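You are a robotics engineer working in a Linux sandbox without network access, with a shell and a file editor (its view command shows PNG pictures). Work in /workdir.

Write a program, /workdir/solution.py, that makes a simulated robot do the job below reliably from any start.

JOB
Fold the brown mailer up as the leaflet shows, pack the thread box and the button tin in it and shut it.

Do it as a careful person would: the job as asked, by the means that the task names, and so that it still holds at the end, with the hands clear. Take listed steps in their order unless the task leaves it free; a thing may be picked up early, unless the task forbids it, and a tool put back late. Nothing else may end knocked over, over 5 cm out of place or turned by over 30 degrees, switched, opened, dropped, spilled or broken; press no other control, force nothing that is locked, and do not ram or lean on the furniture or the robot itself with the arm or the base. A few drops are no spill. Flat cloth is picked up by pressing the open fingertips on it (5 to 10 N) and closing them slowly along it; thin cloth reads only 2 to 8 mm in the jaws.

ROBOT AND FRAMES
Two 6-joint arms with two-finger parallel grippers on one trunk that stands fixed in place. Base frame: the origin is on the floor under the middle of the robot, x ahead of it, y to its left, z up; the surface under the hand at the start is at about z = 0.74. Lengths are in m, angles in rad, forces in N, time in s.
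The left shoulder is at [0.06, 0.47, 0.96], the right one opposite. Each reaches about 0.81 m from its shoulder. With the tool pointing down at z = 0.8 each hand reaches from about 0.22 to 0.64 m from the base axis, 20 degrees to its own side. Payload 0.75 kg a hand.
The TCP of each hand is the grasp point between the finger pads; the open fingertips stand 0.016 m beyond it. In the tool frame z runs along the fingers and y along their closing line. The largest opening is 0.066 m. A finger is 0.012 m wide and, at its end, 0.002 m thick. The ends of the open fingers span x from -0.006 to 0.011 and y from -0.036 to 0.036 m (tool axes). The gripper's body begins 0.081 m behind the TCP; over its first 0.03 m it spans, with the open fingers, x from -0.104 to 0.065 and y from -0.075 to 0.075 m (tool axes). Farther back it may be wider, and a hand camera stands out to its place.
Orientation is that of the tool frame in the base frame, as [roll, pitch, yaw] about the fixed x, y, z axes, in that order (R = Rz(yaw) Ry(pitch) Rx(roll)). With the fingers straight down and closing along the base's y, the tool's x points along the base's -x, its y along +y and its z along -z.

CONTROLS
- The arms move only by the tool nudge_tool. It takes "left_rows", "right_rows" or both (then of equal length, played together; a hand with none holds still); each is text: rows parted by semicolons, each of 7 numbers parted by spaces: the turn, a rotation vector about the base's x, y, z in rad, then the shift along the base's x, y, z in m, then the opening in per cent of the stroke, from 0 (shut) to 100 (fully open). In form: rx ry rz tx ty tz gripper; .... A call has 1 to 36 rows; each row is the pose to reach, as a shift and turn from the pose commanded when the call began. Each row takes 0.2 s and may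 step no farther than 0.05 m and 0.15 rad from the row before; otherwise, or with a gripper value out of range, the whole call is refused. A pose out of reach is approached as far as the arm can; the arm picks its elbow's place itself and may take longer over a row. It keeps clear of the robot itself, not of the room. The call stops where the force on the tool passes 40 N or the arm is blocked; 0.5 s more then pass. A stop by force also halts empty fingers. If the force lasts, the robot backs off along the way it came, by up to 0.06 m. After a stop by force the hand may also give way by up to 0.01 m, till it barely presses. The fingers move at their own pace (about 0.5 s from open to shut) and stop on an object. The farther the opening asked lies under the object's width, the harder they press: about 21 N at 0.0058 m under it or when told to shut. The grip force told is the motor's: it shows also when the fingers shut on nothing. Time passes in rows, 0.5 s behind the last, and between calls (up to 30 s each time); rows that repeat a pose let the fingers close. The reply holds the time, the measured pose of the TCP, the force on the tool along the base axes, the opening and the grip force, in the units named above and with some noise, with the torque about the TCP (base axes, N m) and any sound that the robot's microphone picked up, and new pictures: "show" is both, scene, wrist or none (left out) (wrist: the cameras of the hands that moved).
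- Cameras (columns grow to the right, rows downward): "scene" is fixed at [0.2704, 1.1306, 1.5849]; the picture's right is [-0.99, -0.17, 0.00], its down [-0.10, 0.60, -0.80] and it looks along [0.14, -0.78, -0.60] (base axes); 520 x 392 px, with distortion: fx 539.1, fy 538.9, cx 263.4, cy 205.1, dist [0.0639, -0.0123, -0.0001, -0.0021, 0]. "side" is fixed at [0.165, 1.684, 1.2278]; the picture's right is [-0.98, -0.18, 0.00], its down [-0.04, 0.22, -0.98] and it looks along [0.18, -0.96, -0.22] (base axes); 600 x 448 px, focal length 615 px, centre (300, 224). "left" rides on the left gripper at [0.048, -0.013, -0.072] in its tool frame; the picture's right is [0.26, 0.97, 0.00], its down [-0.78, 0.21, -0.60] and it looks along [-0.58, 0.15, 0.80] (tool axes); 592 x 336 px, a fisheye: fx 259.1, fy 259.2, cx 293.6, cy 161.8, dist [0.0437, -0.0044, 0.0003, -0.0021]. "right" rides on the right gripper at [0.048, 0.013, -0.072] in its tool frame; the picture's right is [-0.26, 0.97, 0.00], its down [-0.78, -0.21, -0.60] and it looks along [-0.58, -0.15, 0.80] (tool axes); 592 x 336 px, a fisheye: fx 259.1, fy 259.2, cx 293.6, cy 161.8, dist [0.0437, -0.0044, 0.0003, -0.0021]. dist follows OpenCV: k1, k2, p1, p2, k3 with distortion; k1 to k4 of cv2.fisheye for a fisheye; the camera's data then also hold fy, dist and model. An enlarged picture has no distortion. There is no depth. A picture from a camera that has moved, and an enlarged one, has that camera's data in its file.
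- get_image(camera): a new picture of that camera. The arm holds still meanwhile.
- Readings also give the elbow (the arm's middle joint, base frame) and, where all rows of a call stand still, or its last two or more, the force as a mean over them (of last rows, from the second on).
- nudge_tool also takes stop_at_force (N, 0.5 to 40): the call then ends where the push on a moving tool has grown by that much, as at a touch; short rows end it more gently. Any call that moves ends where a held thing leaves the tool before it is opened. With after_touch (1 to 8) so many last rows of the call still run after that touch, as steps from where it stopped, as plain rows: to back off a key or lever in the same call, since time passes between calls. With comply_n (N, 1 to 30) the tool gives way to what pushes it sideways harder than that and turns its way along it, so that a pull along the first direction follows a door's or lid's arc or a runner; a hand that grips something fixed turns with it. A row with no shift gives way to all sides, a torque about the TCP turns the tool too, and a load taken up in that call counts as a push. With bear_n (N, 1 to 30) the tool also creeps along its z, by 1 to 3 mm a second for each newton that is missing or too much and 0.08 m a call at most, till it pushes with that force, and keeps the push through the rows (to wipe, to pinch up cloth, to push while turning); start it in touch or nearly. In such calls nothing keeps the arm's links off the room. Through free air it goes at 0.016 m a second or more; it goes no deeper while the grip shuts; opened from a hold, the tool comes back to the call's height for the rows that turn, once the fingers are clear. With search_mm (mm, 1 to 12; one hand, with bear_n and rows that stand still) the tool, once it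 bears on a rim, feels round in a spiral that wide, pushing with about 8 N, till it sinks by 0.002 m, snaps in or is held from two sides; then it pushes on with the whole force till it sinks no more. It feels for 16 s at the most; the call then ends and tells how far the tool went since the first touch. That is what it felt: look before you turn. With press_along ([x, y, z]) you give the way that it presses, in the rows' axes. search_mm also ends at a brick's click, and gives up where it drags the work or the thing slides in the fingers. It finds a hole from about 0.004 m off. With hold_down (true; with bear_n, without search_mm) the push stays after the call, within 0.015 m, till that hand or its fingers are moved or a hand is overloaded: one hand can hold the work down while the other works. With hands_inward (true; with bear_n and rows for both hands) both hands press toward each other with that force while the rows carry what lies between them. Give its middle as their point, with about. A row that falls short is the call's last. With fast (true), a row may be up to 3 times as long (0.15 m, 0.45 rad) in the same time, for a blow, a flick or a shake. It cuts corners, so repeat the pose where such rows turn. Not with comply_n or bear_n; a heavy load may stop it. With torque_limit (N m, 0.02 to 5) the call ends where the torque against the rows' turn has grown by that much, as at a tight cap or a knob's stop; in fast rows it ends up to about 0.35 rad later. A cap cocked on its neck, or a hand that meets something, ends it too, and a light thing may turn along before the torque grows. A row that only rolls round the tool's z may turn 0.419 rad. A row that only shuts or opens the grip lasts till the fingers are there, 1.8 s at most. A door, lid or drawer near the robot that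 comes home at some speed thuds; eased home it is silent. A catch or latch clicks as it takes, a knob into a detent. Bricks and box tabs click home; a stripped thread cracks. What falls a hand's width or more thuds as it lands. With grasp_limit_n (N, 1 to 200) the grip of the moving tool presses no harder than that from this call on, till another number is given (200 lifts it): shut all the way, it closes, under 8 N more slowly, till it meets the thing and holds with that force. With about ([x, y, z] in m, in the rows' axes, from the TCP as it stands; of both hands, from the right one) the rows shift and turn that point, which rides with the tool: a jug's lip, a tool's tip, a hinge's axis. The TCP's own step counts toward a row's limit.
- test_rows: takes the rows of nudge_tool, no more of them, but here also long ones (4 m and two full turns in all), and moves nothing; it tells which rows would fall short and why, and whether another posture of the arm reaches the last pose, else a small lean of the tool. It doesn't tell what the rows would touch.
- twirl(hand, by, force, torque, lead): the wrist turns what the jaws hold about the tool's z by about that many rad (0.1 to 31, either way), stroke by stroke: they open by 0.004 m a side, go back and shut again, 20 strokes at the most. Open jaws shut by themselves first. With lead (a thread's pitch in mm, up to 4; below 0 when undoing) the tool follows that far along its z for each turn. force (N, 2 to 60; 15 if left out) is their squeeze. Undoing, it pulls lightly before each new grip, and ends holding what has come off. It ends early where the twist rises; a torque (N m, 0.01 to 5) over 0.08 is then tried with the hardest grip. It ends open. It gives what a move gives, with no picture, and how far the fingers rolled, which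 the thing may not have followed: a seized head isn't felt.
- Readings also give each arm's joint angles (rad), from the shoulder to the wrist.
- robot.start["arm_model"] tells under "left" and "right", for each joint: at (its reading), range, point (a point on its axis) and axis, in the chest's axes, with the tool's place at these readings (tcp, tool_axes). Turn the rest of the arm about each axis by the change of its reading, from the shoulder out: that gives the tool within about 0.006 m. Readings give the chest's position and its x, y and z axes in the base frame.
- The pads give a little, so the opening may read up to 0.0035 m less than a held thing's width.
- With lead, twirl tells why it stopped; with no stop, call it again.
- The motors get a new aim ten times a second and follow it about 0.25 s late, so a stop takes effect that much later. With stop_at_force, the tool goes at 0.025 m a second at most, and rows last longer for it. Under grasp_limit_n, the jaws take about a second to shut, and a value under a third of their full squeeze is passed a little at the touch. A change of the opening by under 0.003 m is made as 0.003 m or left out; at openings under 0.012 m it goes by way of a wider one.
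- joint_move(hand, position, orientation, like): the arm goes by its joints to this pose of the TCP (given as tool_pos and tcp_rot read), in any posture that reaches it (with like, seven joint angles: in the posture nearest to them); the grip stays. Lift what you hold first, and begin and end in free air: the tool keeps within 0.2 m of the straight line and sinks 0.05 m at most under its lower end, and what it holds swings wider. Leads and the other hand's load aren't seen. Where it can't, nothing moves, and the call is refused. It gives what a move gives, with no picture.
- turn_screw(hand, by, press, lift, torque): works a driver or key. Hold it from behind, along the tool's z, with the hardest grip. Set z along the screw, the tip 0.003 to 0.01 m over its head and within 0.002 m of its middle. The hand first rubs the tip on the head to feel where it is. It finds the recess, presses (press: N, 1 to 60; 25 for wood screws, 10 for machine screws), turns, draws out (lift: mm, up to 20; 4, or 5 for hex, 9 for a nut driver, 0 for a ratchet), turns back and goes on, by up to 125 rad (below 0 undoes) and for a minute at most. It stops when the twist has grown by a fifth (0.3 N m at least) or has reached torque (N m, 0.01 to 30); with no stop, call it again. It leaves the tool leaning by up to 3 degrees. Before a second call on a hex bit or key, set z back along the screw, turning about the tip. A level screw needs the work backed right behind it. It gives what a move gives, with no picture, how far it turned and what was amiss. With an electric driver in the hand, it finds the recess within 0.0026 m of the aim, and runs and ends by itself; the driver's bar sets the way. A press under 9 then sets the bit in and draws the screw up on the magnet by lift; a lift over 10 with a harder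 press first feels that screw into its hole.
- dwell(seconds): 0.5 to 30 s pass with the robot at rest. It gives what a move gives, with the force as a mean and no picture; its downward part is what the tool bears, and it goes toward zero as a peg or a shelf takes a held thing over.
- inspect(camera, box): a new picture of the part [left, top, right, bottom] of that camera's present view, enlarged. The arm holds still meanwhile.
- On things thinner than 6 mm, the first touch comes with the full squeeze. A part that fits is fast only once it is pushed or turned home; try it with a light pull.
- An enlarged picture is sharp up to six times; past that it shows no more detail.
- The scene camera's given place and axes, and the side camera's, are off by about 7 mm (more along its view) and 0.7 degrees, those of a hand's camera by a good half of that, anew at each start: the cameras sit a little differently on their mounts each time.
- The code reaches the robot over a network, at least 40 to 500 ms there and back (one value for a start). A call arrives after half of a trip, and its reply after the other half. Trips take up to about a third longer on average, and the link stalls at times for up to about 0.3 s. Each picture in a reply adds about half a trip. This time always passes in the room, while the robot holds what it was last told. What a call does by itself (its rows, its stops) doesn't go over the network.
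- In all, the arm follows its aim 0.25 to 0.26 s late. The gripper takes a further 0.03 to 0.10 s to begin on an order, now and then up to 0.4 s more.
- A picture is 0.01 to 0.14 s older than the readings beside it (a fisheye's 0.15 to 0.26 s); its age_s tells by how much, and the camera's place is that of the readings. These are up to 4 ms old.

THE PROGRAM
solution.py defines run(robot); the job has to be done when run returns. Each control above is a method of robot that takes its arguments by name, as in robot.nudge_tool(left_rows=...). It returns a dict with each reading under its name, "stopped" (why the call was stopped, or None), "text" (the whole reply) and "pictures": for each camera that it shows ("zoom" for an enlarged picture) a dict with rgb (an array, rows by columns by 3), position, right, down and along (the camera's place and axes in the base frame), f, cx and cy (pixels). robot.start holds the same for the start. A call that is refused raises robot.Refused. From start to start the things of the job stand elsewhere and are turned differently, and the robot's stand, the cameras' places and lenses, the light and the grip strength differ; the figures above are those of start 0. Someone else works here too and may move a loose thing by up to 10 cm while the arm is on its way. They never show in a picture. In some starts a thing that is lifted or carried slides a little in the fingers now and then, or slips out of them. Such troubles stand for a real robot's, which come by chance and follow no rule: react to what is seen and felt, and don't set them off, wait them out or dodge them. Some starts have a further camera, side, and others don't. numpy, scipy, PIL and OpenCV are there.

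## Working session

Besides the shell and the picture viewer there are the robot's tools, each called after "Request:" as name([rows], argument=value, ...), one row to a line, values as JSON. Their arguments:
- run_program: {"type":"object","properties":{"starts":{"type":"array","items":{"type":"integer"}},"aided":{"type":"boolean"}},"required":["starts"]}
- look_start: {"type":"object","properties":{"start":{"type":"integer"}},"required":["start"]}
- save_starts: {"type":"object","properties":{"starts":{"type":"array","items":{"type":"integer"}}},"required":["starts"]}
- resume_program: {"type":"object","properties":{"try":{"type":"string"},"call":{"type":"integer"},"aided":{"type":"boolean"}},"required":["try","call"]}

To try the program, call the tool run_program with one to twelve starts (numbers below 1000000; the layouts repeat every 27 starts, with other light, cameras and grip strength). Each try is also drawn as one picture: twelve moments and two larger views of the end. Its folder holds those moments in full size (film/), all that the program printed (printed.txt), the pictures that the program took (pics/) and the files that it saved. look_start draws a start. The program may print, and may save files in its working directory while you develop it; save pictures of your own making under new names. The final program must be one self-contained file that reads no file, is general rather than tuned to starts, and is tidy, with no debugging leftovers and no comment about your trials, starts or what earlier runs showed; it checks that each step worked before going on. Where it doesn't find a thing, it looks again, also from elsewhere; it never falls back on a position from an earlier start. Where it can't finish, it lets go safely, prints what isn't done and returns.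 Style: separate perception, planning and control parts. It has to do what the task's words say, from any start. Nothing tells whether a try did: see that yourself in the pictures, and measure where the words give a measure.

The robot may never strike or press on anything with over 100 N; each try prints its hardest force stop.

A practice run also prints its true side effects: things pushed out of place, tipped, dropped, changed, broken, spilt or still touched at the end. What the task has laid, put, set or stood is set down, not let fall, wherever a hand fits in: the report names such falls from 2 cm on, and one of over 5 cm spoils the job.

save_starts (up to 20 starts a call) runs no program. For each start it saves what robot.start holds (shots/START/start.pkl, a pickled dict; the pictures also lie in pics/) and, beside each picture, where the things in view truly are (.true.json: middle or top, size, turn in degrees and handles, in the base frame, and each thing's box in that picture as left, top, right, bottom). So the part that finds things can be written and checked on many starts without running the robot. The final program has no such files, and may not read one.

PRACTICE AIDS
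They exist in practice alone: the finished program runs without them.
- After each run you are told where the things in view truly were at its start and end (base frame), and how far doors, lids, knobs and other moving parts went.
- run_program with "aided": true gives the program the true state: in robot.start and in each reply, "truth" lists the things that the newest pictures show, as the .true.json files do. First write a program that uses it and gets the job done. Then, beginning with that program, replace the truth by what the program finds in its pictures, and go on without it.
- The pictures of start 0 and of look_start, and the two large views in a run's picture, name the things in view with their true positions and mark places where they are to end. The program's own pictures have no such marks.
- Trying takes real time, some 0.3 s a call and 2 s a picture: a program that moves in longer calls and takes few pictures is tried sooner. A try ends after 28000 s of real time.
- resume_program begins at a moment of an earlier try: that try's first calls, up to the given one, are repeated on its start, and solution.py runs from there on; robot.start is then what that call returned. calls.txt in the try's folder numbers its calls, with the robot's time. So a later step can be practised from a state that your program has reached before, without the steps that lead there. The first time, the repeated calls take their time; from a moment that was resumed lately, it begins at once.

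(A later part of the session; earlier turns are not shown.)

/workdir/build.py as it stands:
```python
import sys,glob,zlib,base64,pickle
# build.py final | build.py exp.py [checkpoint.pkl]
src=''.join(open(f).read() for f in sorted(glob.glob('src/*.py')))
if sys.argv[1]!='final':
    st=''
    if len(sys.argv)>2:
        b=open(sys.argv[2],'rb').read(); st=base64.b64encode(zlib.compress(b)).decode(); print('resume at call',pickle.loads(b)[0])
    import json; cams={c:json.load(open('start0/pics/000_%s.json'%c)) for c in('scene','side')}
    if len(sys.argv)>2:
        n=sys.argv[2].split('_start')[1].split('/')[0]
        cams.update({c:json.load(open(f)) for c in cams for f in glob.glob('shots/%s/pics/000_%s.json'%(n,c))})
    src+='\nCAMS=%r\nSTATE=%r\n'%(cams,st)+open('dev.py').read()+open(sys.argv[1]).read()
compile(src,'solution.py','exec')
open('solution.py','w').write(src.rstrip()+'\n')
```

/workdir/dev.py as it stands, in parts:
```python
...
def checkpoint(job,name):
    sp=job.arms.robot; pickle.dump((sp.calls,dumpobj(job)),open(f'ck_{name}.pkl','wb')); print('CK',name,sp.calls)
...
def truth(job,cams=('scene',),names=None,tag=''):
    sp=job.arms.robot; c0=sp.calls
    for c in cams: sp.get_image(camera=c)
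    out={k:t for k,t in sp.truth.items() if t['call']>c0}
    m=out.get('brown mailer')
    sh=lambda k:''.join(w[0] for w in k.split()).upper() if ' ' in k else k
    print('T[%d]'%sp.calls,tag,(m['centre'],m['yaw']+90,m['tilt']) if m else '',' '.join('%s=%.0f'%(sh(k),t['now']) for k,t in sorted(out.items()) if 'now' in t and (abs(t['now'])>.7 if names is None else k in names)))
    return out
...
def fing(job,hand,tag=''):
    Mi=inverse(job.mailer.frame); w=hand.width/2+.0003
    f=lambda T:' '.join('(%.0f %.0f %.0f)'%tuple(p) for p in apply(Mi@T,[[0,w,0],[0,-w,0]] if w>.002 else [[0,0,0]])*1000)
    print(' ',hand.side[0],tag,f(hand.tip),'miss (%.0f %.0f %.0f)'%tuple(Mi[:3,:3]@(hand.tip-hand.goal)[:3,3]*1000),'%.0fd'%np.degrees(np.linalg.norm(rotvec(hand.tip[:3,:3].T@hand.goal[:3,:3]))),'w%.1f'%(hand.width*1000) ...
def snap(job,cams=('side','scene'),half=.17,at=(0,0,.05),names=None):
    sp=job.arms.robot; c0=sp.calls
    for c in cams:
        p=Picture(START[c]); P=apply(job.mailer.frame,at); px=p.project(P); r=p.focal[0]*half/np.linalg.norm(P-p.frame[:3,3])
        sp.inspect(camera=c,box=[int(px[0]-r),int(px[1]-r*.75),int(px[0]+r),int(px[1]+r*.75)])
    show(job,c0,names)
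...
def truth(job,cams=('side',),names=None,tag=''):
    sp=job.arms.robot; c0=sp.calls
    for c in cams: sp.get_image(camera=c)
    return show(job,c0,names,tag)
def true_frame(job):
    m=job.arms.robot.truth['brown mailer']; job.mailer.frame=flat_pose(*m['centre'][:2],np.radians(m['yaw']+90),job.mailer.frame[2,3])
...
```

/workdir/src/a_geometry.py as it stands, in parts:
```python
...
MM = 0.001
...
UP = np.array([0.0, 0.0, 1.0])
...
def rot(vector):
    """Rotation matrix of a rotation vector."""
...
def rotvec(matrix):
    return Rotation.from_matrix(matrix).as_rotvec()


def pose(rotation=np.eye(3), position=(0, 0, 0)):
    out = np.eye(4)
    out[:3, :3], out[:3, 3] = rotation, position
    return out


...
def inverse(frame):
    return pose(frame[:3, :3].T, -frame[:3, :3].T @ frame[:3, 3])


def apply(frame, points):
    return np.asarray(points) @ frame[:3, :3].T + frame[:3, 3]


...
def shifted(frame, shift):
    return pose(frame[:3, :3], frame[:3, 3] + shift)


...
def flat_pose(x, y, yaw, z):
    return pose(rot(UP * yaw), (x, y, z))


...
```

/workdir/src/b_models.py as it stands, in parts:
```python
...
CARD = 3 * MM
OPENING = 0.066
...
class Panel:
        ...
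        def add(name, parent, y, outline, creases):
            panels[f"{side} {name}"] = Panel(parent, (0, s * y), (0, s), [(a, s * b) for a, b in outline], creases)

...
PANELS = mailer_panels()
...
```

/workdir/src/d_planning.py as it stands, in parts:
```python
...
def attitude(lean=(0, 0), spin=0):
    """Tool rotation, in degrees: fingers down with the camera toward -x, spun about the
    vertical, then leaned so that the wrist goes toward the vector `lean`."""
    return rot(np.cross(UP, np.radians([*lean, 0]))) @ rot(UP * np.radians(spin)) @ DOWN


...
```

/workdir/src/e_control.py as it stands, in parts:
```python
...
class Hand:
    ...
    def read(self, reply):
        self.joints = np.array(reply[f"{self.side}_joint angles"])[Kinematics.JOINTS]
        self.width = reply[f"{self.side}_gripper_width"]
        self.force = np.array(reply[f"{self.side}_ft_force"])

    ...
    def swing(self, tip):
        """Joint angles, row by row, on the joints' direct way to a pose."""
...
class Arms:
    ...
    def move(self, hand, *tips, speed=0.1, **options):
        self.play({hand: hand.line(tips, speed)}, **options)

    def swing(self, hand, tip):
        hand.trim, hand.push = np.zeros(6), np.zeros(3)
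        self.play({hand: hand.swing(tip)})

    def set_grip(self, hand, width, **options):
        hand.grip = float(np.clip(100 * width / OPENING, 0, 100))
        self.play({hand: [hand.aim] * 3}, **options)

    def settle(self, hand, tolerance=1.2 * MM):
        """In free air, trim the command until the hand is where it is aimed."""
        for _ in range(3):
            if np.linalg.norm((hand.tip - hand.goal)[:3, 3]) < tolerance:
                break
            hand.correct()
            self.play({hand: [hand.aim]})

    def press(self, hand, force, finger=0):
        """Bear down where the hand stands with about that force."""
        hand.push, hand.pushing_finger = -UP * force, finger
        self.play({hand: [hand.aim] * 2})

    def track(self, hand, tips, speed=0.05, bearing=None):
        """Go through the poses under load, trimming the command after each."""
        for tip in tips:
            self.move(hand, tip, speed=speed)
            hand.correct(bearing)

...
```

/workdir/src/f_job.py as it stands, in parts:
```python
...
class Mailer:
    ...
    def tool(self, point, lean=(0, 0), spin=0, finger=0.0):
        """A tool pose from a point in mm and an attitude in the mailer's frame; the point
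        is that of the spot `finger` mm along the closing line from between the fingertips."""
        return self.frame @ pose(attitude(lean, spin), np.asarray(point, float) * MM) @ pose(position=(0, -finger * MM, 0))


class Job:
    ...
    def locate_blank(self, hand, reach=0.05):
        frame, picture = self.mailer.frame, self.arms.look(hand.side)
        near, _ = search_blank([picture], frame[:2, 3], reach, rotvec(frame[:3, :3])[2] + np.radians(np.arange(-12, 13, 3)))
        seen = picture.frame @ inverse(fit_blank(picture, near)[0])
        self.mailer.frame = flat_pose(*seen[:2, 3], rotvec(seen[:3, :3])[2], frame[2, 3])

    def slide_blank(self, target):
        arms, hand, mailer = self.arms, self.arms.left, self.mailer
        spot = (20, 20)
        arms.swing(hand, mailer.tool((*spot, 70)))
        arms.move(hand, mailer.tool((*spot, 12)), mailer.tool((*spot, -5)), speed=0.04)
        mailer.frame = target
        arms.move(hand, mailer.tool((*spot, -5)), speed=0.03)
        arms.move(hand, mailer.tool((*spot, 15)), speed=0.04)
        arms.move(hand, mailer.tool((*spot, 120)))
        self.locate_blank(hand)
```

```bash
cd /workdir && cat > exp.py <<'E'
def arc(e,a,r,v,off=-1.5):
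    a=np.radians(a); return (e*(51.5+r*np.cos(a)-off*np.sin(a)),v,r*np.sin(a)+off*np.cos(a))
def experiment(job):
    A=job.arms; L,R=A.left,A.right; M=job.mailer
    u=78; le=4.5
    T=lambda p,le,f=-33.3:M.tool(p,(0,le),0,f)
    A.move(L,M.tool((80,103,40),(0,0),-90),speed=.08)
    A.swing(L,T((u,72,40),le)); A.move(L,T((u,72,6),le),speed=.05); A.settle(L); fing(job,L,'over'); print()
    A.move(L,T((u,72,0),le),speed=.02); A.press(L,10,-1); fing(job,L,'press'); print()
    A.set_grip(L,.036,grasp_limit_n=6); fing(job,L,'close'); print()
    f=-L.width*500-.3; v=72+33.3+f
    A.move(L,T((u,v,0),le-10,f),speed=.015);fing(job,L,10); snap(job,('side',))
    A.move(L,T((u,v,0),le-42,f),speed=.025);fing(job,L,42); snap(job,('side',))
    L.push=np.zeros(3); A.set_grip(L,.066); 
    A.move(L,T((u,v+10,25),le-42,f),T((u,v+10,40),0,f),speed=.08); snap(job,('side',))
    checkpoint(job,'ear')
    S=lambda p,sp=0,le=55:M.tool(p,(0,le),sp,33.3)
    A.move(L,S((92,150,40)),speed=.12); A.move(L,S((92,145,3)),speed=.05); A.settle(L); fing(job,L,'low'); print()
    A.track(L,[S((92,120,1)),S((92,96,0))],speed=.04); fing(job,L,'in'); snap(job,('side',))
    for a,v,sp in ((10,92,0),(20,84,0),(32,75,5),(50,75,25),(70,75,45),(90,75,60),(112,75,75)):
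        A.track(L,[S(arc(1,a,41,v),sp)],speed=.04); fing(job,L,a); snap(job,('side',))
    A.move(L,*[S(arc(1,a,41,75),sp) for a,sp in((90,60),(70,45),(52,30))],speed=.06); L.trim*=0
    A.move(L,S(np.add(arc(1,52,41,75),(0,70,30)),30),speed=.08); fing(job,L,'out'); snap(job)
E
python3 build.py exp.py runs/019_start20/ck_over.pkl
```

```text
resume at call 51
```

Request:
resume_program(try="019_start20", call=51, aided=true)

```text
start 20: the program ran to its end; ended at 173 s after 42 calls; force stops 0; side effects: parcel is still touched; picture: runs/021_start20/film.png
truly, at the start (base frame, m): brown mailer middle [0.335, 0.095, 0.741], turned -80.0 degrees; thread box middle [0.421, -0.202, 0.753], turned 24.0 degrees; brown mailer inside top [0.339, 0.095, 0.743], turned -80.0 degrees; button tin middle [0.461, -0.277, 0.752], turned 38.0 degrees; brown mailer back wall middle [0.415, 0.109, 0.741], turned to -0.0 degrees (shut 90.0, open 0.0); brown mailer front wall middle [0.256, 0.08, 0.741], turned to -0.0 degrees (shut 90.0, open 0.0); brown mailer left outer wall middle [0.314, 0.211, 0.741], turned to -0.0 degrees (shut 90.0, open 0.0); brown mailer right outer wall middle [0.356, -0.022, 0.741], turned to -0.0 degrees (shut 90.0, open 0.0); brown mailer left back ear middle [0.394, 0.214, 0.741], turned to 0.0 degrees (shut 90.0, open 0.0); brown mailer left front ear middle [0.238, 0.186, 0.741], turned to -0.0 degrees (shut 90.0, open 0.0); brown mailer right back ear middle [0.432, 0.003, 0.741], turned to 0.0 degrees (shut 90.0, open 0.0); brown mailer right front ear middle [0.276, -0.025, 0.741], turned to -0.0 degrees (shut 90.0, open 0.0); brown mailer left wall top middle [0.308, 0.243, 0.741], turned to -0.0 degrees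 (shut 90.0, open 0.0); brown mailer right wall top middle [0.362, -0.054, 0.741], turned to -0.0 degrees (shut 90.0, open 0.0); brown mailer lid middle [0.493, 0.123, 0.741], turned to -0.0 degrees (shut 90.0, open 0.0); brown mailer left inner wall middle [0.303, 0.275, 0.741], turned to -0.0 degrees (shut 90.0, open 0.0)
truly, at the end (base frame, m): brown mailer middle [0.365, 0.093, 0.741], turned -88.0 degrees; thread box middle [0.421, -0.202, 0.753], turned 24.0 degrees; brown mailer inside top [0.369, 0.093, 0.743], turned -88.0 degrees; button tin middle [0.461, -0.277, 0.752], turned 38.0 degrees; brown mailer right outer wall middle [0.369, -0.025, 0.742], turned to 0.8 degrees (shut 90.0, open 0.0); brown mailer right front ear middle [0.289, -0.017, 0.742], turned to 1.0 degrees (shut 90.0, open 0.0); brown mailer front wall middle [0.284, 0.09, 0.742], turned to 0.3 degrees (shut 90.0, open 0.0); brown mailer right wall top middle [0.37, -0.058, 0.742], turned to 0.0 degrees (shut 90.0, open 0.0); brown mailer left back ear middle [0.441, 0.196, 0.758], turned to 46.7 degrees (shut 90.0, open 0.0); brown mailer right back ear middle [0.448, -0.012, 0.742], turned to 0.5 degrees (shut 90.0, open 0.0); brown mailer right inner wall middle [0.371, -0.09, 0.743], turned to 0.0 degrees (shut 90.0, open 0.0); brown mailer left wall top middle [0.36, 0.244, 0.742], turned to -0.1 degrees (shut 90.0, open 0.0); brown mailer left outer wall middle [0.361, 0.211, 0.742], turned to 0.3 degrees (shut 90.0, open 0.0); brown mailer left inner wall middle [0.359, 0.276, 0.742], turned to -0.1 degrees (shut 90.0, open 0.0); brown mailer left lid wing middle [0.522, 0.196, 0.742], turned to 0.1 degrees (shut 90.0, open 0.0); brown mailer back wall middle [0.446, 0.096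, 0.741], turned to -0.0 degrees (shut 90.0, open 0.0)
truly, parts that move: brown mailer back wall turns from 90 (shut) to 0 (open) degrees: -0 at the start, -0 to 5 on the way, -0 at the end; brown mailer front wall turns from 90 (shut) to 0 (open) degrees: -0 at the start, -0 to 0.3 on the way, 0.3 at the end; brown mailer left outer wall turns from 90 (shut) to 0 (open) degrees: -0 at the start, -0 to 0.3 on the way, 0.3 at the end; brown mailer right outer wall turns from 90 (shut) to 0 (open) degrees: -0 at the start, -0 to 1.1 on the way, 0.8 at the end; brown mailer left back ear turns from 90 (shut) to 0 (open) degrees: 0 at the start, 0 to 111.2 on the way, 46.7 at the end; brown mailer left front ear turns from 90 (shut) to 0 (open) degrees: -0 at the start, -0 to -0 on the way, -0 at the end; brown mailer right back ear turns from 90 (shut) to 0 (open) degrees: 0 at the start, 0 to 0.5 on the way, 0.5 at the end; brown mailer right front ear turns from 90 (shut) to 0 (open) degrees: -0 at the start, -0 to 1 on the way, 1 at the end
  l over (80 135 1) (80 69 7) miss (2 -3 1) 1d w66.0 F(-1 -0 -5) 
  l press (81 134 -2) (79 68 3) miss (2 -4 3) 1d w65.8 F(-4 3 18) 
  l close (81 134 -3) (80 86 0) miss (2 5 1) 1d w46.9 F(-3 6 23) 
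  l 10 (80 132 4) (80 87 -0) miss (2 4 -0) 1d w45.0 F(-5 7 14) T[62]  (361 95 741 y4 t0) LBE=9
  l 42 (80 123 27) (80 86 1) miss (2 4 -0) 4d w44.7 F(-8 15 19) T[64]  (361 95 741 y4 t0) LBE=38
T[67]  (362 94 741 y4 t0) LBE=15
CK ear 67
  l low (91 144 4) (90 106 58) miss (-2 -1 1) 1d w65.7 F(-1 1 -6) 
  l in (94 96 -1) (94 58 53) miss (2 0 -1) 0d w65.8 F(-5 2 4) T[75]  (362 94 741 y4 t0) LBE=25
  l 10 (92 94 4) (92 55 58) miss (-0 2 -2) 0d w65.8 F(9 -3 -10) T[77]  (362 94 741 y4 t0) LBE=32
  l 20 (93 91 10) (94 52 64) miss (3 7 -3) 1d w66.0 F(3 3 -10) T[79]  (363 94 743 y3 t1) BW=5 LBE=38
  l 32 (86 70 26) (90 32 80) miss (-2 -5 5) 1d w65.7 F(2 2 -6) T[81]  (365 93 741 y2 t0) LBE=111
  l 50 (76 71 34) (104 37 83) miss (-3 -4 3) 1d w65.7 F(-1 -0 -6) T[83]  (365 93 741 y2 t0) LBE=107
  l 70 (65 74 39) (112 47 77) miss (-2 -1 1) 0d w65.7 F(7 -3 -6) T[85]  (365 93 741 y2 t0) LBE=102
  l 90 (53 74 41) (111 56 68) miss (0 -0 0) 0d w65.7 F(8 -4 -7) T[87]  (365 93 741 y2 t0) LBE=60
  l 112 (36 75 40) (101 65 54) miss (-1 -0 1) 0d w65.7 F(4 -1 -2) T[89]  (365 93 741 y2 t0) LBE=60
  l out (75 145 60) (109 112 106) miss (-3 0 -2) 1d w65.7 F(8 -3 -7) T[93]  (365 93 741 y2 t0) LBE=47
CK end 93
```

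```bash
cd /workdir && cat > exp.py <<'E'
def arc(e,a,r,v,off=-1.5):
    a=np.radians(a); return (e*(51.5+r*np.cos(a)-off*np.sin(a)),v,r*np.sin(a)+off*np.cos(a))
def experiment(job):
    A=job.arms; L,R=A.left,A.right; M=job.mailer
    A.press(R,24); fing(job,R); print()
    S=lambda p,sp=0,le=57:M.tool(p,(0,le),sp,33.3)
    A.move(L,S((96,150,40)),speed=.12); A.move(L,S((96,145,3)),speed=.05); A.settle(L); fing(job,L,'low'); print()
    A.track(L,[S((96,120,0)),S((96,96,-2))],speed=.04); fing(job,L,'in'); truth(job)
    for v in (88,82,76):
        A.track(L,[S((96,v,-2.5))],speed=.03,bearing=UP); fing(job,L,v); snap(job,('side',))
    for a,v,sp in ((15,74,0),(30,74,5),(50,74,25),(70,74,45),(90,74,60),(112,74,75)):
        A.track(L,[S(arc(1,a,45,v),sp)],speed=.04); fing(job,L,a); snap(job,('side',))
    A.move(L,*[S(arc(1,a,45,75),sp) for a,sp in((90,60),(70,45),(52,30))],speed=.06); L.trim*=0
    A.move(L,S(np.add(arc(1,52,45,75),(0,70,30)),30),speed=.08); fing(job,L,'out'); snap(job)
E
python3 build.py exp.py runs/021_start20/ck_ear.pkl
```

```text
resume at call 67
```

Request:
resume_program(try="021_start20", call=67, aided=true)

```text
start 20: the program ran to its end; ended at 165 s after 20 calls; force stops 1, the hardest at 48 N; side effects: parcel is still touched; parcel left back ear is still touched; picture: runs/022_start20/film.png
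truly, at the start (base frame, m): brown mailer middle [0.335, 0.095, 0.741], turned -80.0 degrees; thread box middle [0.421, -0.202, 0.753], turned 24.0 degrees; brown mailer inside top [0.339, 0.095, 0.743], turned -80.0 degrees; button tin middle [0.461, -0.277, 0.752], turned 38.0 degrees; brown mailer back wall middle [0.415, 0.109, 0.741], turned to -0.0 degrees (shut 90.0, open 0.0); brown mailer front wall middle [0.256, 0.08, 0.741], turned to -0.0 degrees (shut 90.0, open 0.0); brown mailer left outer wall middle [0.314, 0.211, 0.741], turned to -0.0 degrees (shut 90.0, open 0.0); brown mailer right outer wall middle [0.356, -0.022, 0.741], turned to -0.0 degrees (shut 90.0, open 0.0); brown mailer left back ear middle [0.394, 0.214, 0.741], turned to 0.0 degrees (shut 90.0, open 0.0); brown mailer left front ear middle [0.238, 0.186, 0.741], turned to -0.0 degrees (shut 90.0, open 0.0); brown mailer right back ear middle [0.432, 0.003, 0.741], turned to 0.0 degrees (shut 90.0, open 0.0); brown mailer right front ear middle [0.276, -0.025, 0.741], turned to -0.0 degrees (shut 90.0, open 0.0); brown mailer left wall top middle [0.308, 0.243, 0.741], turned to -0.0 degrees (shut 90.0, open 0.0); brown mailer right wall top middle [0.362, -0.054, 0.741], turned to -0.0 degrees (shut 90.0, open 0.0); brown mailer lid middle [0.493, 0.123, 0.741], turned to -0.0 degrees (shut 90.0, open 0.0); brown mailer left inner wall middle [0.303, 0.275, 0.741], turned to -0.0 degrees (shut 90.0, open 0.0)
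truly, at the end (base frame, m): brown mailer middle [0.358, 0.092, 0.752], turned -85.0 degrees; thread box middle [0.421, -0.202, 0.753], turned 24.0 degrees; brown mailer inside top [0.362, 0.092, 0.753], turned -85.0 degrees; button tin middle [0.461, -0.277, 0.752], turned 38.0 degrees; brown mailer left lid wing middle [0.497, 0.198, 0.812], turned to 0.1 degrees (shut 90.0, open 0.0); brown mailer left back ear middle [0.42, 0.2, 0.786], turned to 27.0 degrees (shut 90.0, open 0.0); brown mailer right outer wall middle [0.369, -0.025, 0.743], turned to 5.9 degrees (shut 90.0, open 0.0); brown mailer right front ear middle [0.289, -0.022, 0.742], turned to 5.5 degrees (shut 90.0, open 0.0); brown mailer front wall middle [0.277, 0.084, 0.751], turned to 1.5 degrees (shut 90.0, open 0.0); brown mailer right wall top middle [0.372, -0.058, 0.743], turned to 0.2 degrees (shut 90.0, open 0.0); brown mailer lid middle [0.507, 0.101, 0.801], turned to -0.7 degrees (shut 90.0, open 0.0); brown mailer back wall middle [0.436, 0.098, 0.766], turned to 25.5 degrees (shut 90.0, open 0.0); brown mailer right back ear middle [0.444, -0.009, 0.755], turned to 1.4 degrees (shut 90.0, open 0.0); brown mailer left outer wall middle [0.347, 0.209, 0.764], turned to 0.1 degrees (shut 90.0, open 0.0); brown mailer right inner wall middle [0.375, -0.09, 0.743], turned to 0.1 degrees (shut 90.0, open 0.0); brown mailer left wall top middle [0.344, 0.241, 0.768], turned to -0.0 degrees (shut 90.0, open 0.0)
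truly, parts that move: brown mailer back wall turns from 90 (shut) to 0 (open) degrees: -0 at the start, -0 to 25.9 on the way, 25.5 at the end; brown mailer front wall turns from 90 (shut) to 0 (open) degrees: -0 at the start, -0 to 1.5 on the way, 1.5 at the end; brown mailer left outer wall turns from 90 (shut) to 0 (open) degrees: -0 at the start, -0 to 0.1 on the way, 0.1 at the end; brown mailer right outer wall turns from 90 (shut) to 0 (open) degrees: -0 at the start, -0 to 6 on the way, 5.9 at the end; brown mailer left back ear turns from 90 (shut) to 0 (open) degrees: 0 at the start, 0 to 37.8 on the way, 27 at the end; brown mailer left front ear turns from 90 (shut) to 0 (open) degrees: -0 at the start, -0 to -0 on the way, -0 at the end; brown mailer right back ear turns from 90 (shut) to 0 (open) degrees: 0 at the start, 0 to 1.4 on the way, 1.4 at the end; brown mailer right front ear turns from 90 (shut) to 0 (open) degrees: -0 at the start, -0 to 5.5 on the way, 5.5 at the end
  r  (-23 -62 5) miss (2 0 1) 6d w0.0 F(0 -2 30) 
  l low (97 144 5) (97 108 61) miss (1 -1 2) 1d w65.7 F(-1 0 -6) 
  l in (100 98 -2) (100 62 54) miss (4 2 0) 1d w65.5 F(-6 4 6) T[76]  (362 94 741 y4 t0) LBE=22
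  l 88 (97 89 -2) (98 53 54) miss (1 1 1) 0d w65.5 F(-8 7 7) T[78]  (362 94 741 y4 t0) LBE=28
  l 82 (99 86 -2) (100 49 54) miss (3 4 1) 1d w65.8 F(-7 8 7) T[80]  (362 94 741 y4 t0) LBE=30
  l 76 (102 82 -1) (102 46 54) miss (6 6 1) 1d w65.7 F(-6 9 7) T[82]  (362 94 741 y3 t0) BW=3 LBE=30
  l 15 (95 81 4) (94 44 60) miss (-1 7 -6) 1d w66.0 F(12 1 -14) T[84]  (362 94 742 y4 t0) BW=12 LBE=31
  l 30 (92 81 16) (97 44 71) miss (1 7 -6) 1d w66.0 F(14 1 -15) T[86]  (362 94 744 y4 t2) BW=26 LBE=32 ROW=3
FAILURE a move fell short: stopped in row 5 (right hand): the force on the tool passed its limit at 48 N (the readings are from after the stop); the commanded pose is now the measured one
CK end 87
```

```bash
cd /workdir
cat > exp.py <<'E'
def arc(e,a,r,v,off=-1.5):
    a=np.radians(a); return (e*(51.5+r*np.cos(a)-off*np.sin(a)),v,r*np.sin(a)+off*np.cos(a))
def experiment(job):
    A=job.arms; L,R=A.left,A.right; M=job.mailer
    A.set_grip(R,0)
    Hd=lambda z:M.tool((-15,-50,z),(-35,-28),0)
    A.swing(R,Hd(60)); A.move(R,Hd(14),speed=.05); A.settle(R); A.move(R,Hd(4),speed=.02); A.press(R,10); fing(job,R,'hold'); truth(job)
    u=164; le=4.5
    def T(p,a,f=-33.3): return M.frame@pose(rot(np.radians([a-le,0,0]))@attitude((-22,0),0),np.array(p)*MM)@pose(position=(0,-f*MM,0))
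    A.swing(L,T((u,67,50),0)); A.move(L,T((u,67,8),0),speed=.05); A.settle(L); fing(job,L,'over'); print()
    A.move(L,T((u,67,2),0),speed=.02); A.press(L,10,-1); fing(job,L,'press'); print()
    A.set_grip(L,.038,grasp_limit_n=6); fing(job,L,'close'); print()
    f=-L.width*500-.3; v=67+33.3+f
    A.move(L,T((u,v,2),10,f),speed=.015);fing(job,L,10); snap(job,('side',))
    A.move(L,T((u,v,2),48,f),speed=.025);fing(job,L,42); snap(job,('side',))
    L.push=np.zeros(3); A.set_grip(L,.066); 
    A.move(L,T((u,v+10,25),48,f),T((u,v+10,45),0,f),speed=.08); snap(job,('side',))
    checkpoint(job,'wing')
    S=lambda p,sp=0,le=55:M.tool(p,(0,le),sp,33.3)
    A.move(L,S((140,140,45)),speed=.12); A.move(L,S((140,135,2)),speed=.05); A.settle(L); fing(job,L,'low'); print()
    A.track(L,[S((134,112,-1)),S((128,88,-1))],speed=.04,bearing=UP); fing(job,L,'in'); snap(job,('side',))
    for a,v,sp in ((6,80,0),(15,70,0),(30,68,5),(50,68,25),(70,68,45),(90,68,60),(112,68,75)):
        A.track(L,[S(arc(1,a,75,v),sp)],speed=.04); fing(job,L,a); snap(job,('side',))
    A.move(L,*[S(arc(1,a,75,68),sp) for a,sp in((90,60),(70,45),(45,25))],speed=.06); L.trim*=0
    A.move(L,S(np.add(arc(1,45,75,68),(0,80,30)),25),speed=.08); fing(job,L,'out'); snap(job)
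E
python3 build.py exp.py runs/011_start20/ck_slid.pkl
```

```text
resume at call 37
```

Request:
resume_program(try="011_start20", call=37, aided=true)

```text
start 20: the program ran to its end; ended at 164 s after 48 calls; force stops 0; side effects: parcel is still touched; picture: runs/023_start20/film.png
truly, at the start (base frame, m): brown mailer middle [0.335, 0.095, 0.741], turned -80.0 degrees; thread box middle [0.421, -0.202, 0.753], turned 24.0 degrees; brown mailer inside top [0.339, 0.095, 0.743], turned -80.0 degrees; button tin middle [0.461, -0.277, 0.752], turned 38.0 degrees; brown mailer back wall middle [0.415, 0.109, 0.741], turned to -0.0 degrees (shut 90.0, open 0.0); brown mailer front wall middle [0.256, 0.08, 0.741], turned to -0.0 degrees (shut 90.0, open 0.0); brown mailer left outer wall middle [0.314, 0.211, 0.741], turned to -0.0 degrees (shut 90.0, open 0.0); brown mailer right outer wall middle [0.356, -0.022, 0.741], turned to -0.0 degrees (shut 90.0, open 0.0); brown mailer left back ear middle [0.394, 0.214, 0.741], turned to 0.0 degrees (shut 90.0, open 0.0); brown mailer left front ear middle [0.238, 0.186, 0.741], turned to -0.0 degrees (shut 90.0, open 0.0); brown mailer right back ear middle [0.432, 0.003, 0.741], turned to 0.0 degrees (shut 90.0, open 0.0); brown mailer right front ear middle [0.276, -0.025, 0.741], turned to -0.0 degrees (shut 90.0, open 0.0); brown mailer left wall top middle [0.308, 0.243, 0.741], turned to -0.0 degrees (shut 90.0, open 0.0); brown mailer right wall top middle [0.362, -0.054, 0.741], turned to -0.0 degrees (shut 90.0, open 0.0); brown mailer lid middle [0.493, 0.123, 0.741], turned to -0.0 degrees (shut 90.0, open 0.0); brown mailer left inner wall middle [0.303, 0.275, 0.741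], turned to -0.0 degrees (shut 90.0, open 0.0)
truly, at the end (base frame, m): brown mailer middle [0.368, 0.095, 0.741], turned -90.0 degrees; thread box middle [0.421, -0.202, 0.753], turned 24.0 degrees; brown mailer inside top [0.372, 0.095, 0.743], turned -90.0 degrees; button tin middle [0.461, -0.277, 0.752], turned 38.0 degrees; brown mailer right outer wall middle [0.369, -0.023, 0.742], turned to 0.0 degrees (shut 90.0, open 0.0); brown mailer right front ear middle [0.289, -0.013, 0.742], turned to 0.0 degrees (shut 90.0, open 0.0); brown mailer front wall middle [0.287, 0.094, 0.742], turned to 0.0 degrees (shut 90.0, open 0.0); brown mailer right wall top middle [0.369, -0.056, 0.742], turned to -0.0 degrees (shut 90.0, open 0.0); brown mailer right back ear middle [0.448, -0.012, 0.742], turned to 0.1 degrees (shut 90.0, open 0.0); brown mailer back wall middle [0.449, 0.095, 0.741], turned to -0.0 degrees (shut 90.0, open 0.0); brown mailer left back ear middle [0.447, 0.203, 0.742], turned to 1.2 degrees (shut 90.0, open 0.0); brown mailer right inner wall middle [0.369, -0.088, 0.742], turned to -0.0 degrees (shut 90.0, open 0.0); brown mailer left lid wing middle [0.528, 0.194, 0.742], turned to -0.0 degrees (shut 90.0, open 0.0); brown mailer left wall top middle [0.367, 0.246, 0.742], turned to -0.0 degrees (shut 90.0, open 0.0); brown mailer left inner wall middle [0.367, 0.278, 0.742], turned to -0.0 degrees (shut 90.0, open 0.0); brown mailer left outer wall middle [0.367, 0.213, 0.742], turned to 0.0 degrees (shut 90.0, open 0.0)
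truly, parts that move: brown mailer back wall turns from 90 (shut) to 0 (open) degrees: -0 at the start, -0 to -0 on the way, -0 at the end; brown mailer front wall turns from 90 (shut) to 0 (open) degrees: -0 at the start, -0 to -0 on the way, 0 at the end; brown mailer left outer wall turns from 90 (shut) to 0 (open) degrees: -0 at the start, -0 to -0 on the way, 0 at the end; brown mailer right outer wall turns from 90 (shut) to 0 (open) degrees: -0 at the start, -0 to -0 on the way, 0 at the end; brown mailer left back ear turns from 90 (shut) to 0 (open) degrees: 0 at the start, 0 to 1.2 on the way, 1.2 at the end; brown mailer left front ear turns from 90 (shut) to 0 (open) degrees: -0 at the start, -0 to -0 on the way, 0 at the end; brown mailer right back ear turns from 90 (shut) to 0 (open) degrees: 0 at the start, 0 to 0.1 on the way, 0.1 at the end; brown mailer right front ear turns from 90 (shut) to 0 (open) degrees: -0 at the start, -0 to -0 on the way, 0 at the end
  r hold (-14 -49 5) miss (1 1 1) 2d w0.0 F(-4 -5 16) T[46]  (363 97 741 y4 t0) 
  l over (164 135 3) (164 68 7) miss (-0 1 -0) 0d w66.0 F(1 1 -6) 
  l press (165 132 -1) (163 66 3) miss (0 -1 2) 2d w65.5 F(-3 3 14) 
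  l close (166 131 -2) (166 87 1) miss (2 9 0) 1d w43.3 F(-8 8 21) 
  l 10 (164 125 5) (166 87 2) miss (1 6 -1) 3d w37.4 F(-0 5 12) T[56]  (363 97 741 y4 t0) 
  l 42 (165 114 25) (166 86 3) miss (1 5 -3) 7d w35.5 F(0 9 19) T[58]  (363 97 741 y4 t0) 
T[61]  (364 97 741 y3 t0) 
CK wing 61
  l low (140 134 3) (140 96 57) miss (-0 -0 0) 0d w65.5 F(-7 1 4) 
  l in (142 103 1) (144 65 55) miss (15 15 1) 3d w65.5 F(-5 8 7) T[67]  (368 95 741 y1 t0) 
  l 6 (113 69 3) (112 31 57) miss (-14 -11 -4) 2d w65.5 F(8 -4 -8) T[69]  (368 95 741 y0 t0) 
  l 15 (119 63 19) (118 25 74) miss (-5 -7 1) 1d w65.5 F(2 -0 -5) T[71]  (368 95 741 y0 t0) 
  l 30 (111 65 35) (117 27 88) miss (-6 -3 -2) 1d w65.5 F(9 -3 -7) T[73]  (368 95 741 y0 t0) 
  l 50 (95 65 57) (123 31 106) miss (-6 -3 0) 1d w65.5 F(9 -4 -6) T[75]  (368 95 741 y0 t0) 
  l 70 (80 67 70) (127 41 108) miss (1 -1 -0) 1d w65.5 F(10 -4 -7) T[77]  (368 95 741 y0 t0) 
  l 90 (53 68 75) (110 49 102) miss (-1 0 0) 0d w65.5 F(9 -3 -6) T[79]  (368 95 741 y0 t0) 
  l 112 (24 68 70) (88 58 83) miss (-1 0 -1) 0d w65.5 F(8 -4 -6) T[81]  (368 95 741 y0 t0) 
  l out (102 150 79) (129 115 127) miss (-4 2 -4) 1d w65.5 F(4 -1 -6) T[85]  (368 95 741 y0 t0) 
CK end 85
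```

```bash
cd /workdir && cat >> src/f_job.py <<'E'
    def raise_flap(self, hand, name, along, span, spin, tilt=(0, 0), angle=45):
        """Raise a flat flap by its edge: one finger bears on the card at the crease, the other
        closes on the edge `span` mm away, and the hand turns about the first one."""
        arms, mailer, panel = self.arms, self.mailer, PANELS[name]
        finger = -int(np.sign(attitude(spin=spin)[:, 1] @ panel.outward))
        spot = panel.pivot + MM * along * np.abs(panel.axis) + MM * max(-6, span - 60) * panel.outward

        def tool(turn, height=0.0):
            rotation = rot(panel.axis * np.radians(turn)) @ attitude(tilt, spin)
            return mailer.frame @ pose(rotation, spot + UP * height * MM) @ pose(position=(0, -finger * hand.width / 2, 0))

        def fingertip(which):
            return apply(inverse(mailer.frame) @ hand.tip, [0, which * hand.width / 2, 0])

        lean = -2.5
        arms.set_grip(hand, OPENING)
        arms.swing(hand, tool(lean, 50))
        arms.move(hand, tool(lean, 9), speed=0.06)
        arms.settle(hand)
        arms.move(hand, tool(lean, 2), speed=0.02)
        arms.press(hand, 9, finger)
        for _ in range(4):
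            spot[2] = fingertip(finger)[2]
            step = (fingertip(finger) - fingertip(-finger))[2] / MM
            fing(self, hand, 'step %.1f' % step); print()
            if 2.3 < step < 3.3:
                break
            lean -= np.degrees((2.9 - step) / 66)
            arms.move(hand, tool(lean), speed=0.02)
        arms.set_grip(hand, (span - 9) * MM, grasp_limit_n=6)
        fing(self, hand, 'closed'); print()
        spot = fingertip(finger)
        arms.move(hand, tool(lean + 8), speed=0.015)
        fing(self, hand, '8'); print()
        arms.move(hand, tool(angle), speed=0.025)
        fing(self, hand, 'up'); snap(self, ('side',))
        held = hand.width > (span - 7.5) * MM
        hand.push = np.zeros(3)
        away = [shifted(tool(turn, height), mailer.frame[:3, :3] @ panel.outward * 12 * MM)
                for turn, height in ((angle, 25), (0, 50))]
        arms.set_grip(hand, OPENING)
        arms.move(hand, *away, speed=0.1)
        return held


E
cat > exp.py <<'E'
def arc(e,a,r,v,off=-1.5):
    a=np.radians(a); return (e*(51.5+r*np.cos(a)-off*np.sin(a)),v,r*np.sin(a)+off*np.cos(a))
def experiment(job):
    A=job.arms; L,R=A.left,A.right; M=job.mailer
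    A.set_grip(R,0)
    Hd=lambda z:M.tool((-15,-50,z),(-35,-28),0)
    A.swing(R,Hd(60)); A.move(R,Hd(14),speed=.05); A.settle(R); A.move(R,Hd(4),speed=.02); A.press(R,10); fing(job,R,'hold'); truth(job)
    true_frame(job)
    checkpoint(job,'hold')
    ok=job.raise_flap(L,'left wing',164,50,0,(-20,0),48); truth(job)
    if not ok: return
    checkpoint(job,'wing')
    S=lambda p,sp=0,le=55:M.tool(p,(0,le),sp,33.3)
    A.move(L,S((140,140,45)),speed=.12); A.move(L,S((140,135,2)),speed=.05); A.settle(L); fing(job,L,'low'); print()
    A.track(L,[S((134,112,-1)),S((128,88,-1))],speed=.04,bearing=UP); fing(job,L,'in'); snap(job,('side',))
    for a,v,sp in ((6,80,0),(15,70,0),(30,68,5),(50,68,25),(70,68,45),(90,68,60),(112,68,75)):
        A.track(L,[S(arc(1,a,75,v),sp)],speed=.04); fing(job,L,a); snap(job,('side',))
    A.move(L,*[S(arc(1,a,75,68),sp) for a,sp in((90,60),(70,45),(45,25))],speed=.06); L.trim*=0
    A.move(L,S(np.add(arc(1,45,75,68),(0,80,30)),25),speed=.08); fing(job,L,'out'); snap(job)
E
python3 - <<'E'
s=open('/workdir/src/f_job.py').read()
s=s.replace("        self.locate_blank(hand)\n\n\n    def raise","        self.locate_blank(hand)\n\n    def raise")
open('/workdir/src/f_job.py','w').write(s)
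E
python3 build.py exp.py runs/011_start20/ck_slid.pkl
```

```text
resume at call 37
```

Request:
resume_program(try="011_start20", call=37, aided=true)

```text
start 20: the program ran to its end; ended at 121 s after 19 calls; force stops 0; side effects: parcel is still touched; parcel left dust is still touched; picture: runs/024_start20/film.png
truly, at the start (base frame, m): brown mailer middle [0.335, 0.095, 0.741], turned -80.0 degrees; thread box middle [0.421, -0.202, 0.753], turned 24.0 degrees; brown mailer inside top [0.339, 0.095, 0.743], turned -80.0 degrees; button tin middle [0.461, -0.277, 0.752], turned 38.0 degrees; brown mailer back wall middle [0.415, 0.109, 0.741], turned to -0.0 degrees (shut 90.0, open 0.0); brown mailer front wall middle [0.256, 0.08, 0.741], turned to -0.0 degrees (shut 90.0, open 0.0); brown mailer left outer wall middle [0.314, 0.211, 0.741], turned to -0.0 degrees (shut 90.0, open 0.0); brown mailer right outer wall middle [0.356, -0.022, 0.741], turned to -0.0 degrees (shut 90.0, open 0.0); brown mailer left back ear middle [0.394, 0.214, 0.741], turned to 0.0 degrees (shut 90.0, open 0.0); brown mailer left front ear middle [0.238, 0.186, 0.741], turned to -0.0 degrees (shut 90.0, open 0.0); brown mailer right back ear middle [0.432, 0.003, 0.741], turned to 0.0 degrees (shut 90.0, open 0.0); brown mailer right front ear middle [0.276, -0.025, 0.741], turned to -0.0 degrees (shut 90.0, open 0.0); brown mailer left wall top middle [0.308, 0.243, 0.741], turned to -0.0 degrees (shut 90.0, open 0.0); brown mailer right wall top middle [0.362, -0.054, 0.741], turned to -0.0 degrees (shut 90.0, open 0.0); brown mailer lid middle [0.493, 0.123, 0.741], turned to -0.0 degrees (shut 90.0, open 0.0); brown mailer left inner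 wall middle [0.303, 0.275, 0.741], turned to -0.0 degrees (shut 90.0, open 0.0)
truly, at the end (base frame, m): brown mailer middle [0.362, 0.095, 0.741], turned -86.0 degrees; thread box middle [0.421, -0.202, 0.753], turned 24.0 degrees; brown mailer inside top [0.366, 0.096, 0.743], turned -86.0 degrees; button tin middle [0.461, -0.277, 0.752], turned 38.0 degrees; brown mailer left lid wing middle [0.514, 0.206, 0.741], turned to 0.0 degrees (shut 90.0, open 0.0); brown mailer right outer wall middle [0.371, -0.022, 0.741], turned to 0.0 degrees (shut 90.0, open 0.0); brown mailer right front ear middle [0.291, -0.018, 0.742], turned to 0.0 degrees (shut 90.0, open 0.0); brown mailer left back ear middle [0.433, 0.209, 0.742], turned to 0.0 degrees (shut 90.0, open 0.0); brown mailer front wall middle [0.281, 0.089, 0.742], turned to 0.0 degrees (shut 90.0, open 0.0); brown mailer right wall top middle [0.373, -0.055, 0.742], turned to -0.0 degrees (shut 90.0, open 0.0); brown mailer lid middle [0.522, 0.108, 0.741], turned to 0.0 degrees (shut 90.0, open 0.0); brown mailer right back ear middle [0.449, -0.006, 0.742], turned to 0.0 degrees (shut 90.0, open 0.0); brown mailer back wall middle [0.443, 0.102, 0.741], turned to -0.0 degrees (shut 90.0, open 0.0); brown mailer right inner wall middle [0.376, -0.087, 0.742], turned to -0.0 degrees (shut 90.0, open 0.0); brown mailer tuck flap middle [0.597, 0.114, 0.741], turned to 0.0 degrees (shut 90.0, open 0.0); brown mailer left outer wall middle [0.352, 0.213, 0.741], turned to 0.0 degrees (shut 90.0, open 0.0)
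truly, parts that move: brown mailer back wall turns from 90 (shut) to 0 (open) degrees: -0 at the start, -0 to -0 on the way, -0 at the end; brown mailer front wall turns from 90 (shut) to 0 (open) degrees: -0 at the start, -0 to -0 on the way, 0 at the end; brown mailer left outer wall turns from 90 (shut) to 0 (open) degrees: -0 at the start, -0 to -0 on the way, 0 at the end; brown mailer right outer wall turns from 90 (shut) to 0 (open) degrees: -0 at the start, -0 to -0 on the way, 0 at the end; brown mailer left back ear turns from 90 (shut) to 0 (open) degrees: 0 at the start, 0 to 0 on the way, 0 at the end; brown mailer left front ear turns from 90 (shut) to 0 (open) degrees: -0 at the start, -0 to -0 on the way, 0 at the end; brown mailer right back ear turns from 90 (shut) to 0 (open) degrees: 0 at the start, 0 to 0 on the way, 0 at the end; brown mailer right front ear turns from 90 (shut) to 0 (open) degrees: -0 at the start, -0 to -0 on the way, 0 at the end
  r hold (-14 -49 4) miss (1 1 0) 2d w0.0 F(-1 -1 13) T[46]  (362 95 741 y4 t0) 
CK hold 46
  l step 2.6 (166 137 -0) (165 71 2) miss (2 0 0) 1d w65.5 F(-2 1 7) 
  l closed (164 126 -1) (165 81 1) miss (0 -0 -1) 1d w44.2 F(-1 0 10) 
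  l 8 (162 123 5) (164 82 2) miss (-1 -1 -0) 2d w40.0 F(-2 2 9) 
FAILURE the left hand cannot reach [0.5 0.2 0.8]
CK end 56
```

```bash
cd /workdir && python3 - <<'E'
s=open('src/f_job.py').read()
a=s.index("    def raise_flap")
s=s[:a]+'''    def raise_flap(self, hand, name, along, span, spin, tilt=(0, 0), angle=45):
        """Raise a flat flap by its edge: one finger closes on the edge, `span` mm from the crease,
        the other bears on the card behind the crease, and the hand turns about that one."""
        arms, mailer, panel = self.arms, self.mailer, PANELS[name]
        near = int(np.sign(attitude(spin=spin)[:, 1] @ panel.outward))
        corner = 5 * MM * np.sin(np.radians(np.linalg.norm(tilt)))
        edge = panel.pivot + MM * (along * np.abs(panel.axis) + span * panel.outward) + UP * (corner - CARD / 2)

        def tool(finger, spot, turn):
            rotation = rot(panel.axis * np.radians(turn)) @ attitude(tilt, spin)
            return mailer.frame @ pose(rotation, spot) @ pose(position=(0, -finger * hand.width / 2, 0))

        def fingertip(finger):
            return apply(inverse(mailer.frame) @ hand.tip, [0, finger * hand.width / 2, 0])

        arms.set_grip(hand, OPENING)
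        arms.swing(hand, tool(near, edge + MM * (7 * panel.outward + 50 * UP), -4))
        arms.move(hand, tool(near, edge + MM * (7 * panel.outward + 6 * UP), -4), speed=0.06)
        arms.settle(hand)
        arms.move(hand, tool(near, edge + MM * (7 * panel.outward - 3 * UP), -4), speed=0.02)
        fing(self, hand, 'down'); print()
        arms.move(hand, tool(near, edge - MM * (4 * panel.outward + 3 * UP), -4), speed=0.02)
        fing(self, hand, 'touch'); print()
        lean, spot = -2.4, fingertip(near)
        arms.move(hand, tool(near, spot, lean), speed=0.02)
        arms.press(hand, 11, -near)
        for _ in range(4):
            spot = fingertip(-near)
            step = (spot - fingertip(near))[2] / MM
            fing(self, hand, 'step %.1f' % step); print()
            if 2.3 < step < 3.3:
                break
            lean -= np.degrees((2.9 - step) / 66)
            arms.move(hand, tool(-near, spot, lean), speed=0.02)
        arms.set_grip(hand, (span - 6) * MM, grasp_limit_n=6)
        fing(self, hand, 'closed'); print()
        spot = fingertip(-near)
        arms.move(hand, tool(-near, spot, lean + 8), speed=0.015)
        fing(self, hand, '8'); print()
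        arms.move(hand, tool(-near, spot, angle), speed=0.025)
        fing(self, hand, 'up'); snap(self, ('side',))
        held = hand.width > (span - 4.5) * MM
        hand.push = np.zeros(3)
        away = [tool(-near, spot + MM * (12 * panel.outward + height * UP), turn) for turn, height in ((angle, 25), (0, 50))]
        arms.set_grip(hand, OPENING)
        arms.move(hand, *away, speed=0.1)
        return held


'''
s=s.replace('''        arms.move(hand, mailer.tool((*spot, 12)), mailer.tool((*spot, -5)), speed=0.04)
        mailer.frame = target
        arms.move(hand, mailer.tool((*spot, -5)), speed=0.03)
''','''        arms.move(hand, mailer.tool((*spot, 12)), mailer.tool((*spot, 0)), speed=0.04)
        arms.press(hand, 8)
        mailer.frame = target
        arms.move(hand, mailer.tool((*spot, 0)), speed=0.04)
        hand.push = np.zeros(3)
''')
open('src/f_job.py','w').write(s)
E
cat > exp.py <<'E'
def arc(e,a,r,v,off=-1.5):
    a=np.radians(a); return (e*(51.5+r*np.cos(a)-off*np.sin(a)),v,r*np.sin(a)+off*np.cos(a))
def experiment(job):
    A=job.arms; L,R=A.left,A.right; M=job.mailer
    job.slide_blank(flat_pose(.368,.165,0,M.frame[2,3])); print(M.frame[:3,3]*1000,np.degrees(rotvec(M.frame[:3,:3]))); truth(job)
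    A.swing(L,M.tool((120,100,120),(0,0),0))
    A.set_grip(R,0)
    Hd=lambda z:M.tool((-15,-50,z),(-30,-35),0)
    A.swing(R,Hd(60)); A.move(R,Hd(14),speed=.05); A.settle(R); A.move(R,Hd(4),speed=.02); A.press(R,10); fing(job,R,'hold'); truth(job)
    checkpoint(job,'hold')
    ok=job.raise_flap(L,'left wing',164,50,0,(-15,0),42); truth(job)
    if not ok: return
    checkpoint(job,'wing')
    S=lambda p,sp=0,le=55:M.tool(p,(0,le),sp,33.3)
    A.move(L,S((140,140,45)),speed=.12); A.move(L,S((140,135,2)),speed=.05); A.settle(L); fing(job,L,'low'); print()
    A.track(L,[S((134,112,-1)),S((128,88,-1))],speed=.04,bearing=UP); fing(job,L,'in'); snap(job,('side',))
    for a,v,sp in ((6,80,0),(15,70,0),(30,68,5),(50,68,25),(70,68,45),(90,68,60),(112,68,75)):
        A.track(L,[S(arc(1,a,75,v),sp)],speed=.04); fing(job,L,a); snap(job,('side',))
    A.move(L,*[S(arc(1,a,75,68),sp) for a,sp in((90,60),(70,45),(45,25))],speed=.06); L.trim*=0
    A.move(L,S(np.add(arc(1,45,75,68),(0,80,30)),25),speed=.08); fing(job,L,'out'); snap(job)
E
python3 build.py exp.py runs/007_start20/ck_survey.pkl
```

```text
resume at call 29
```

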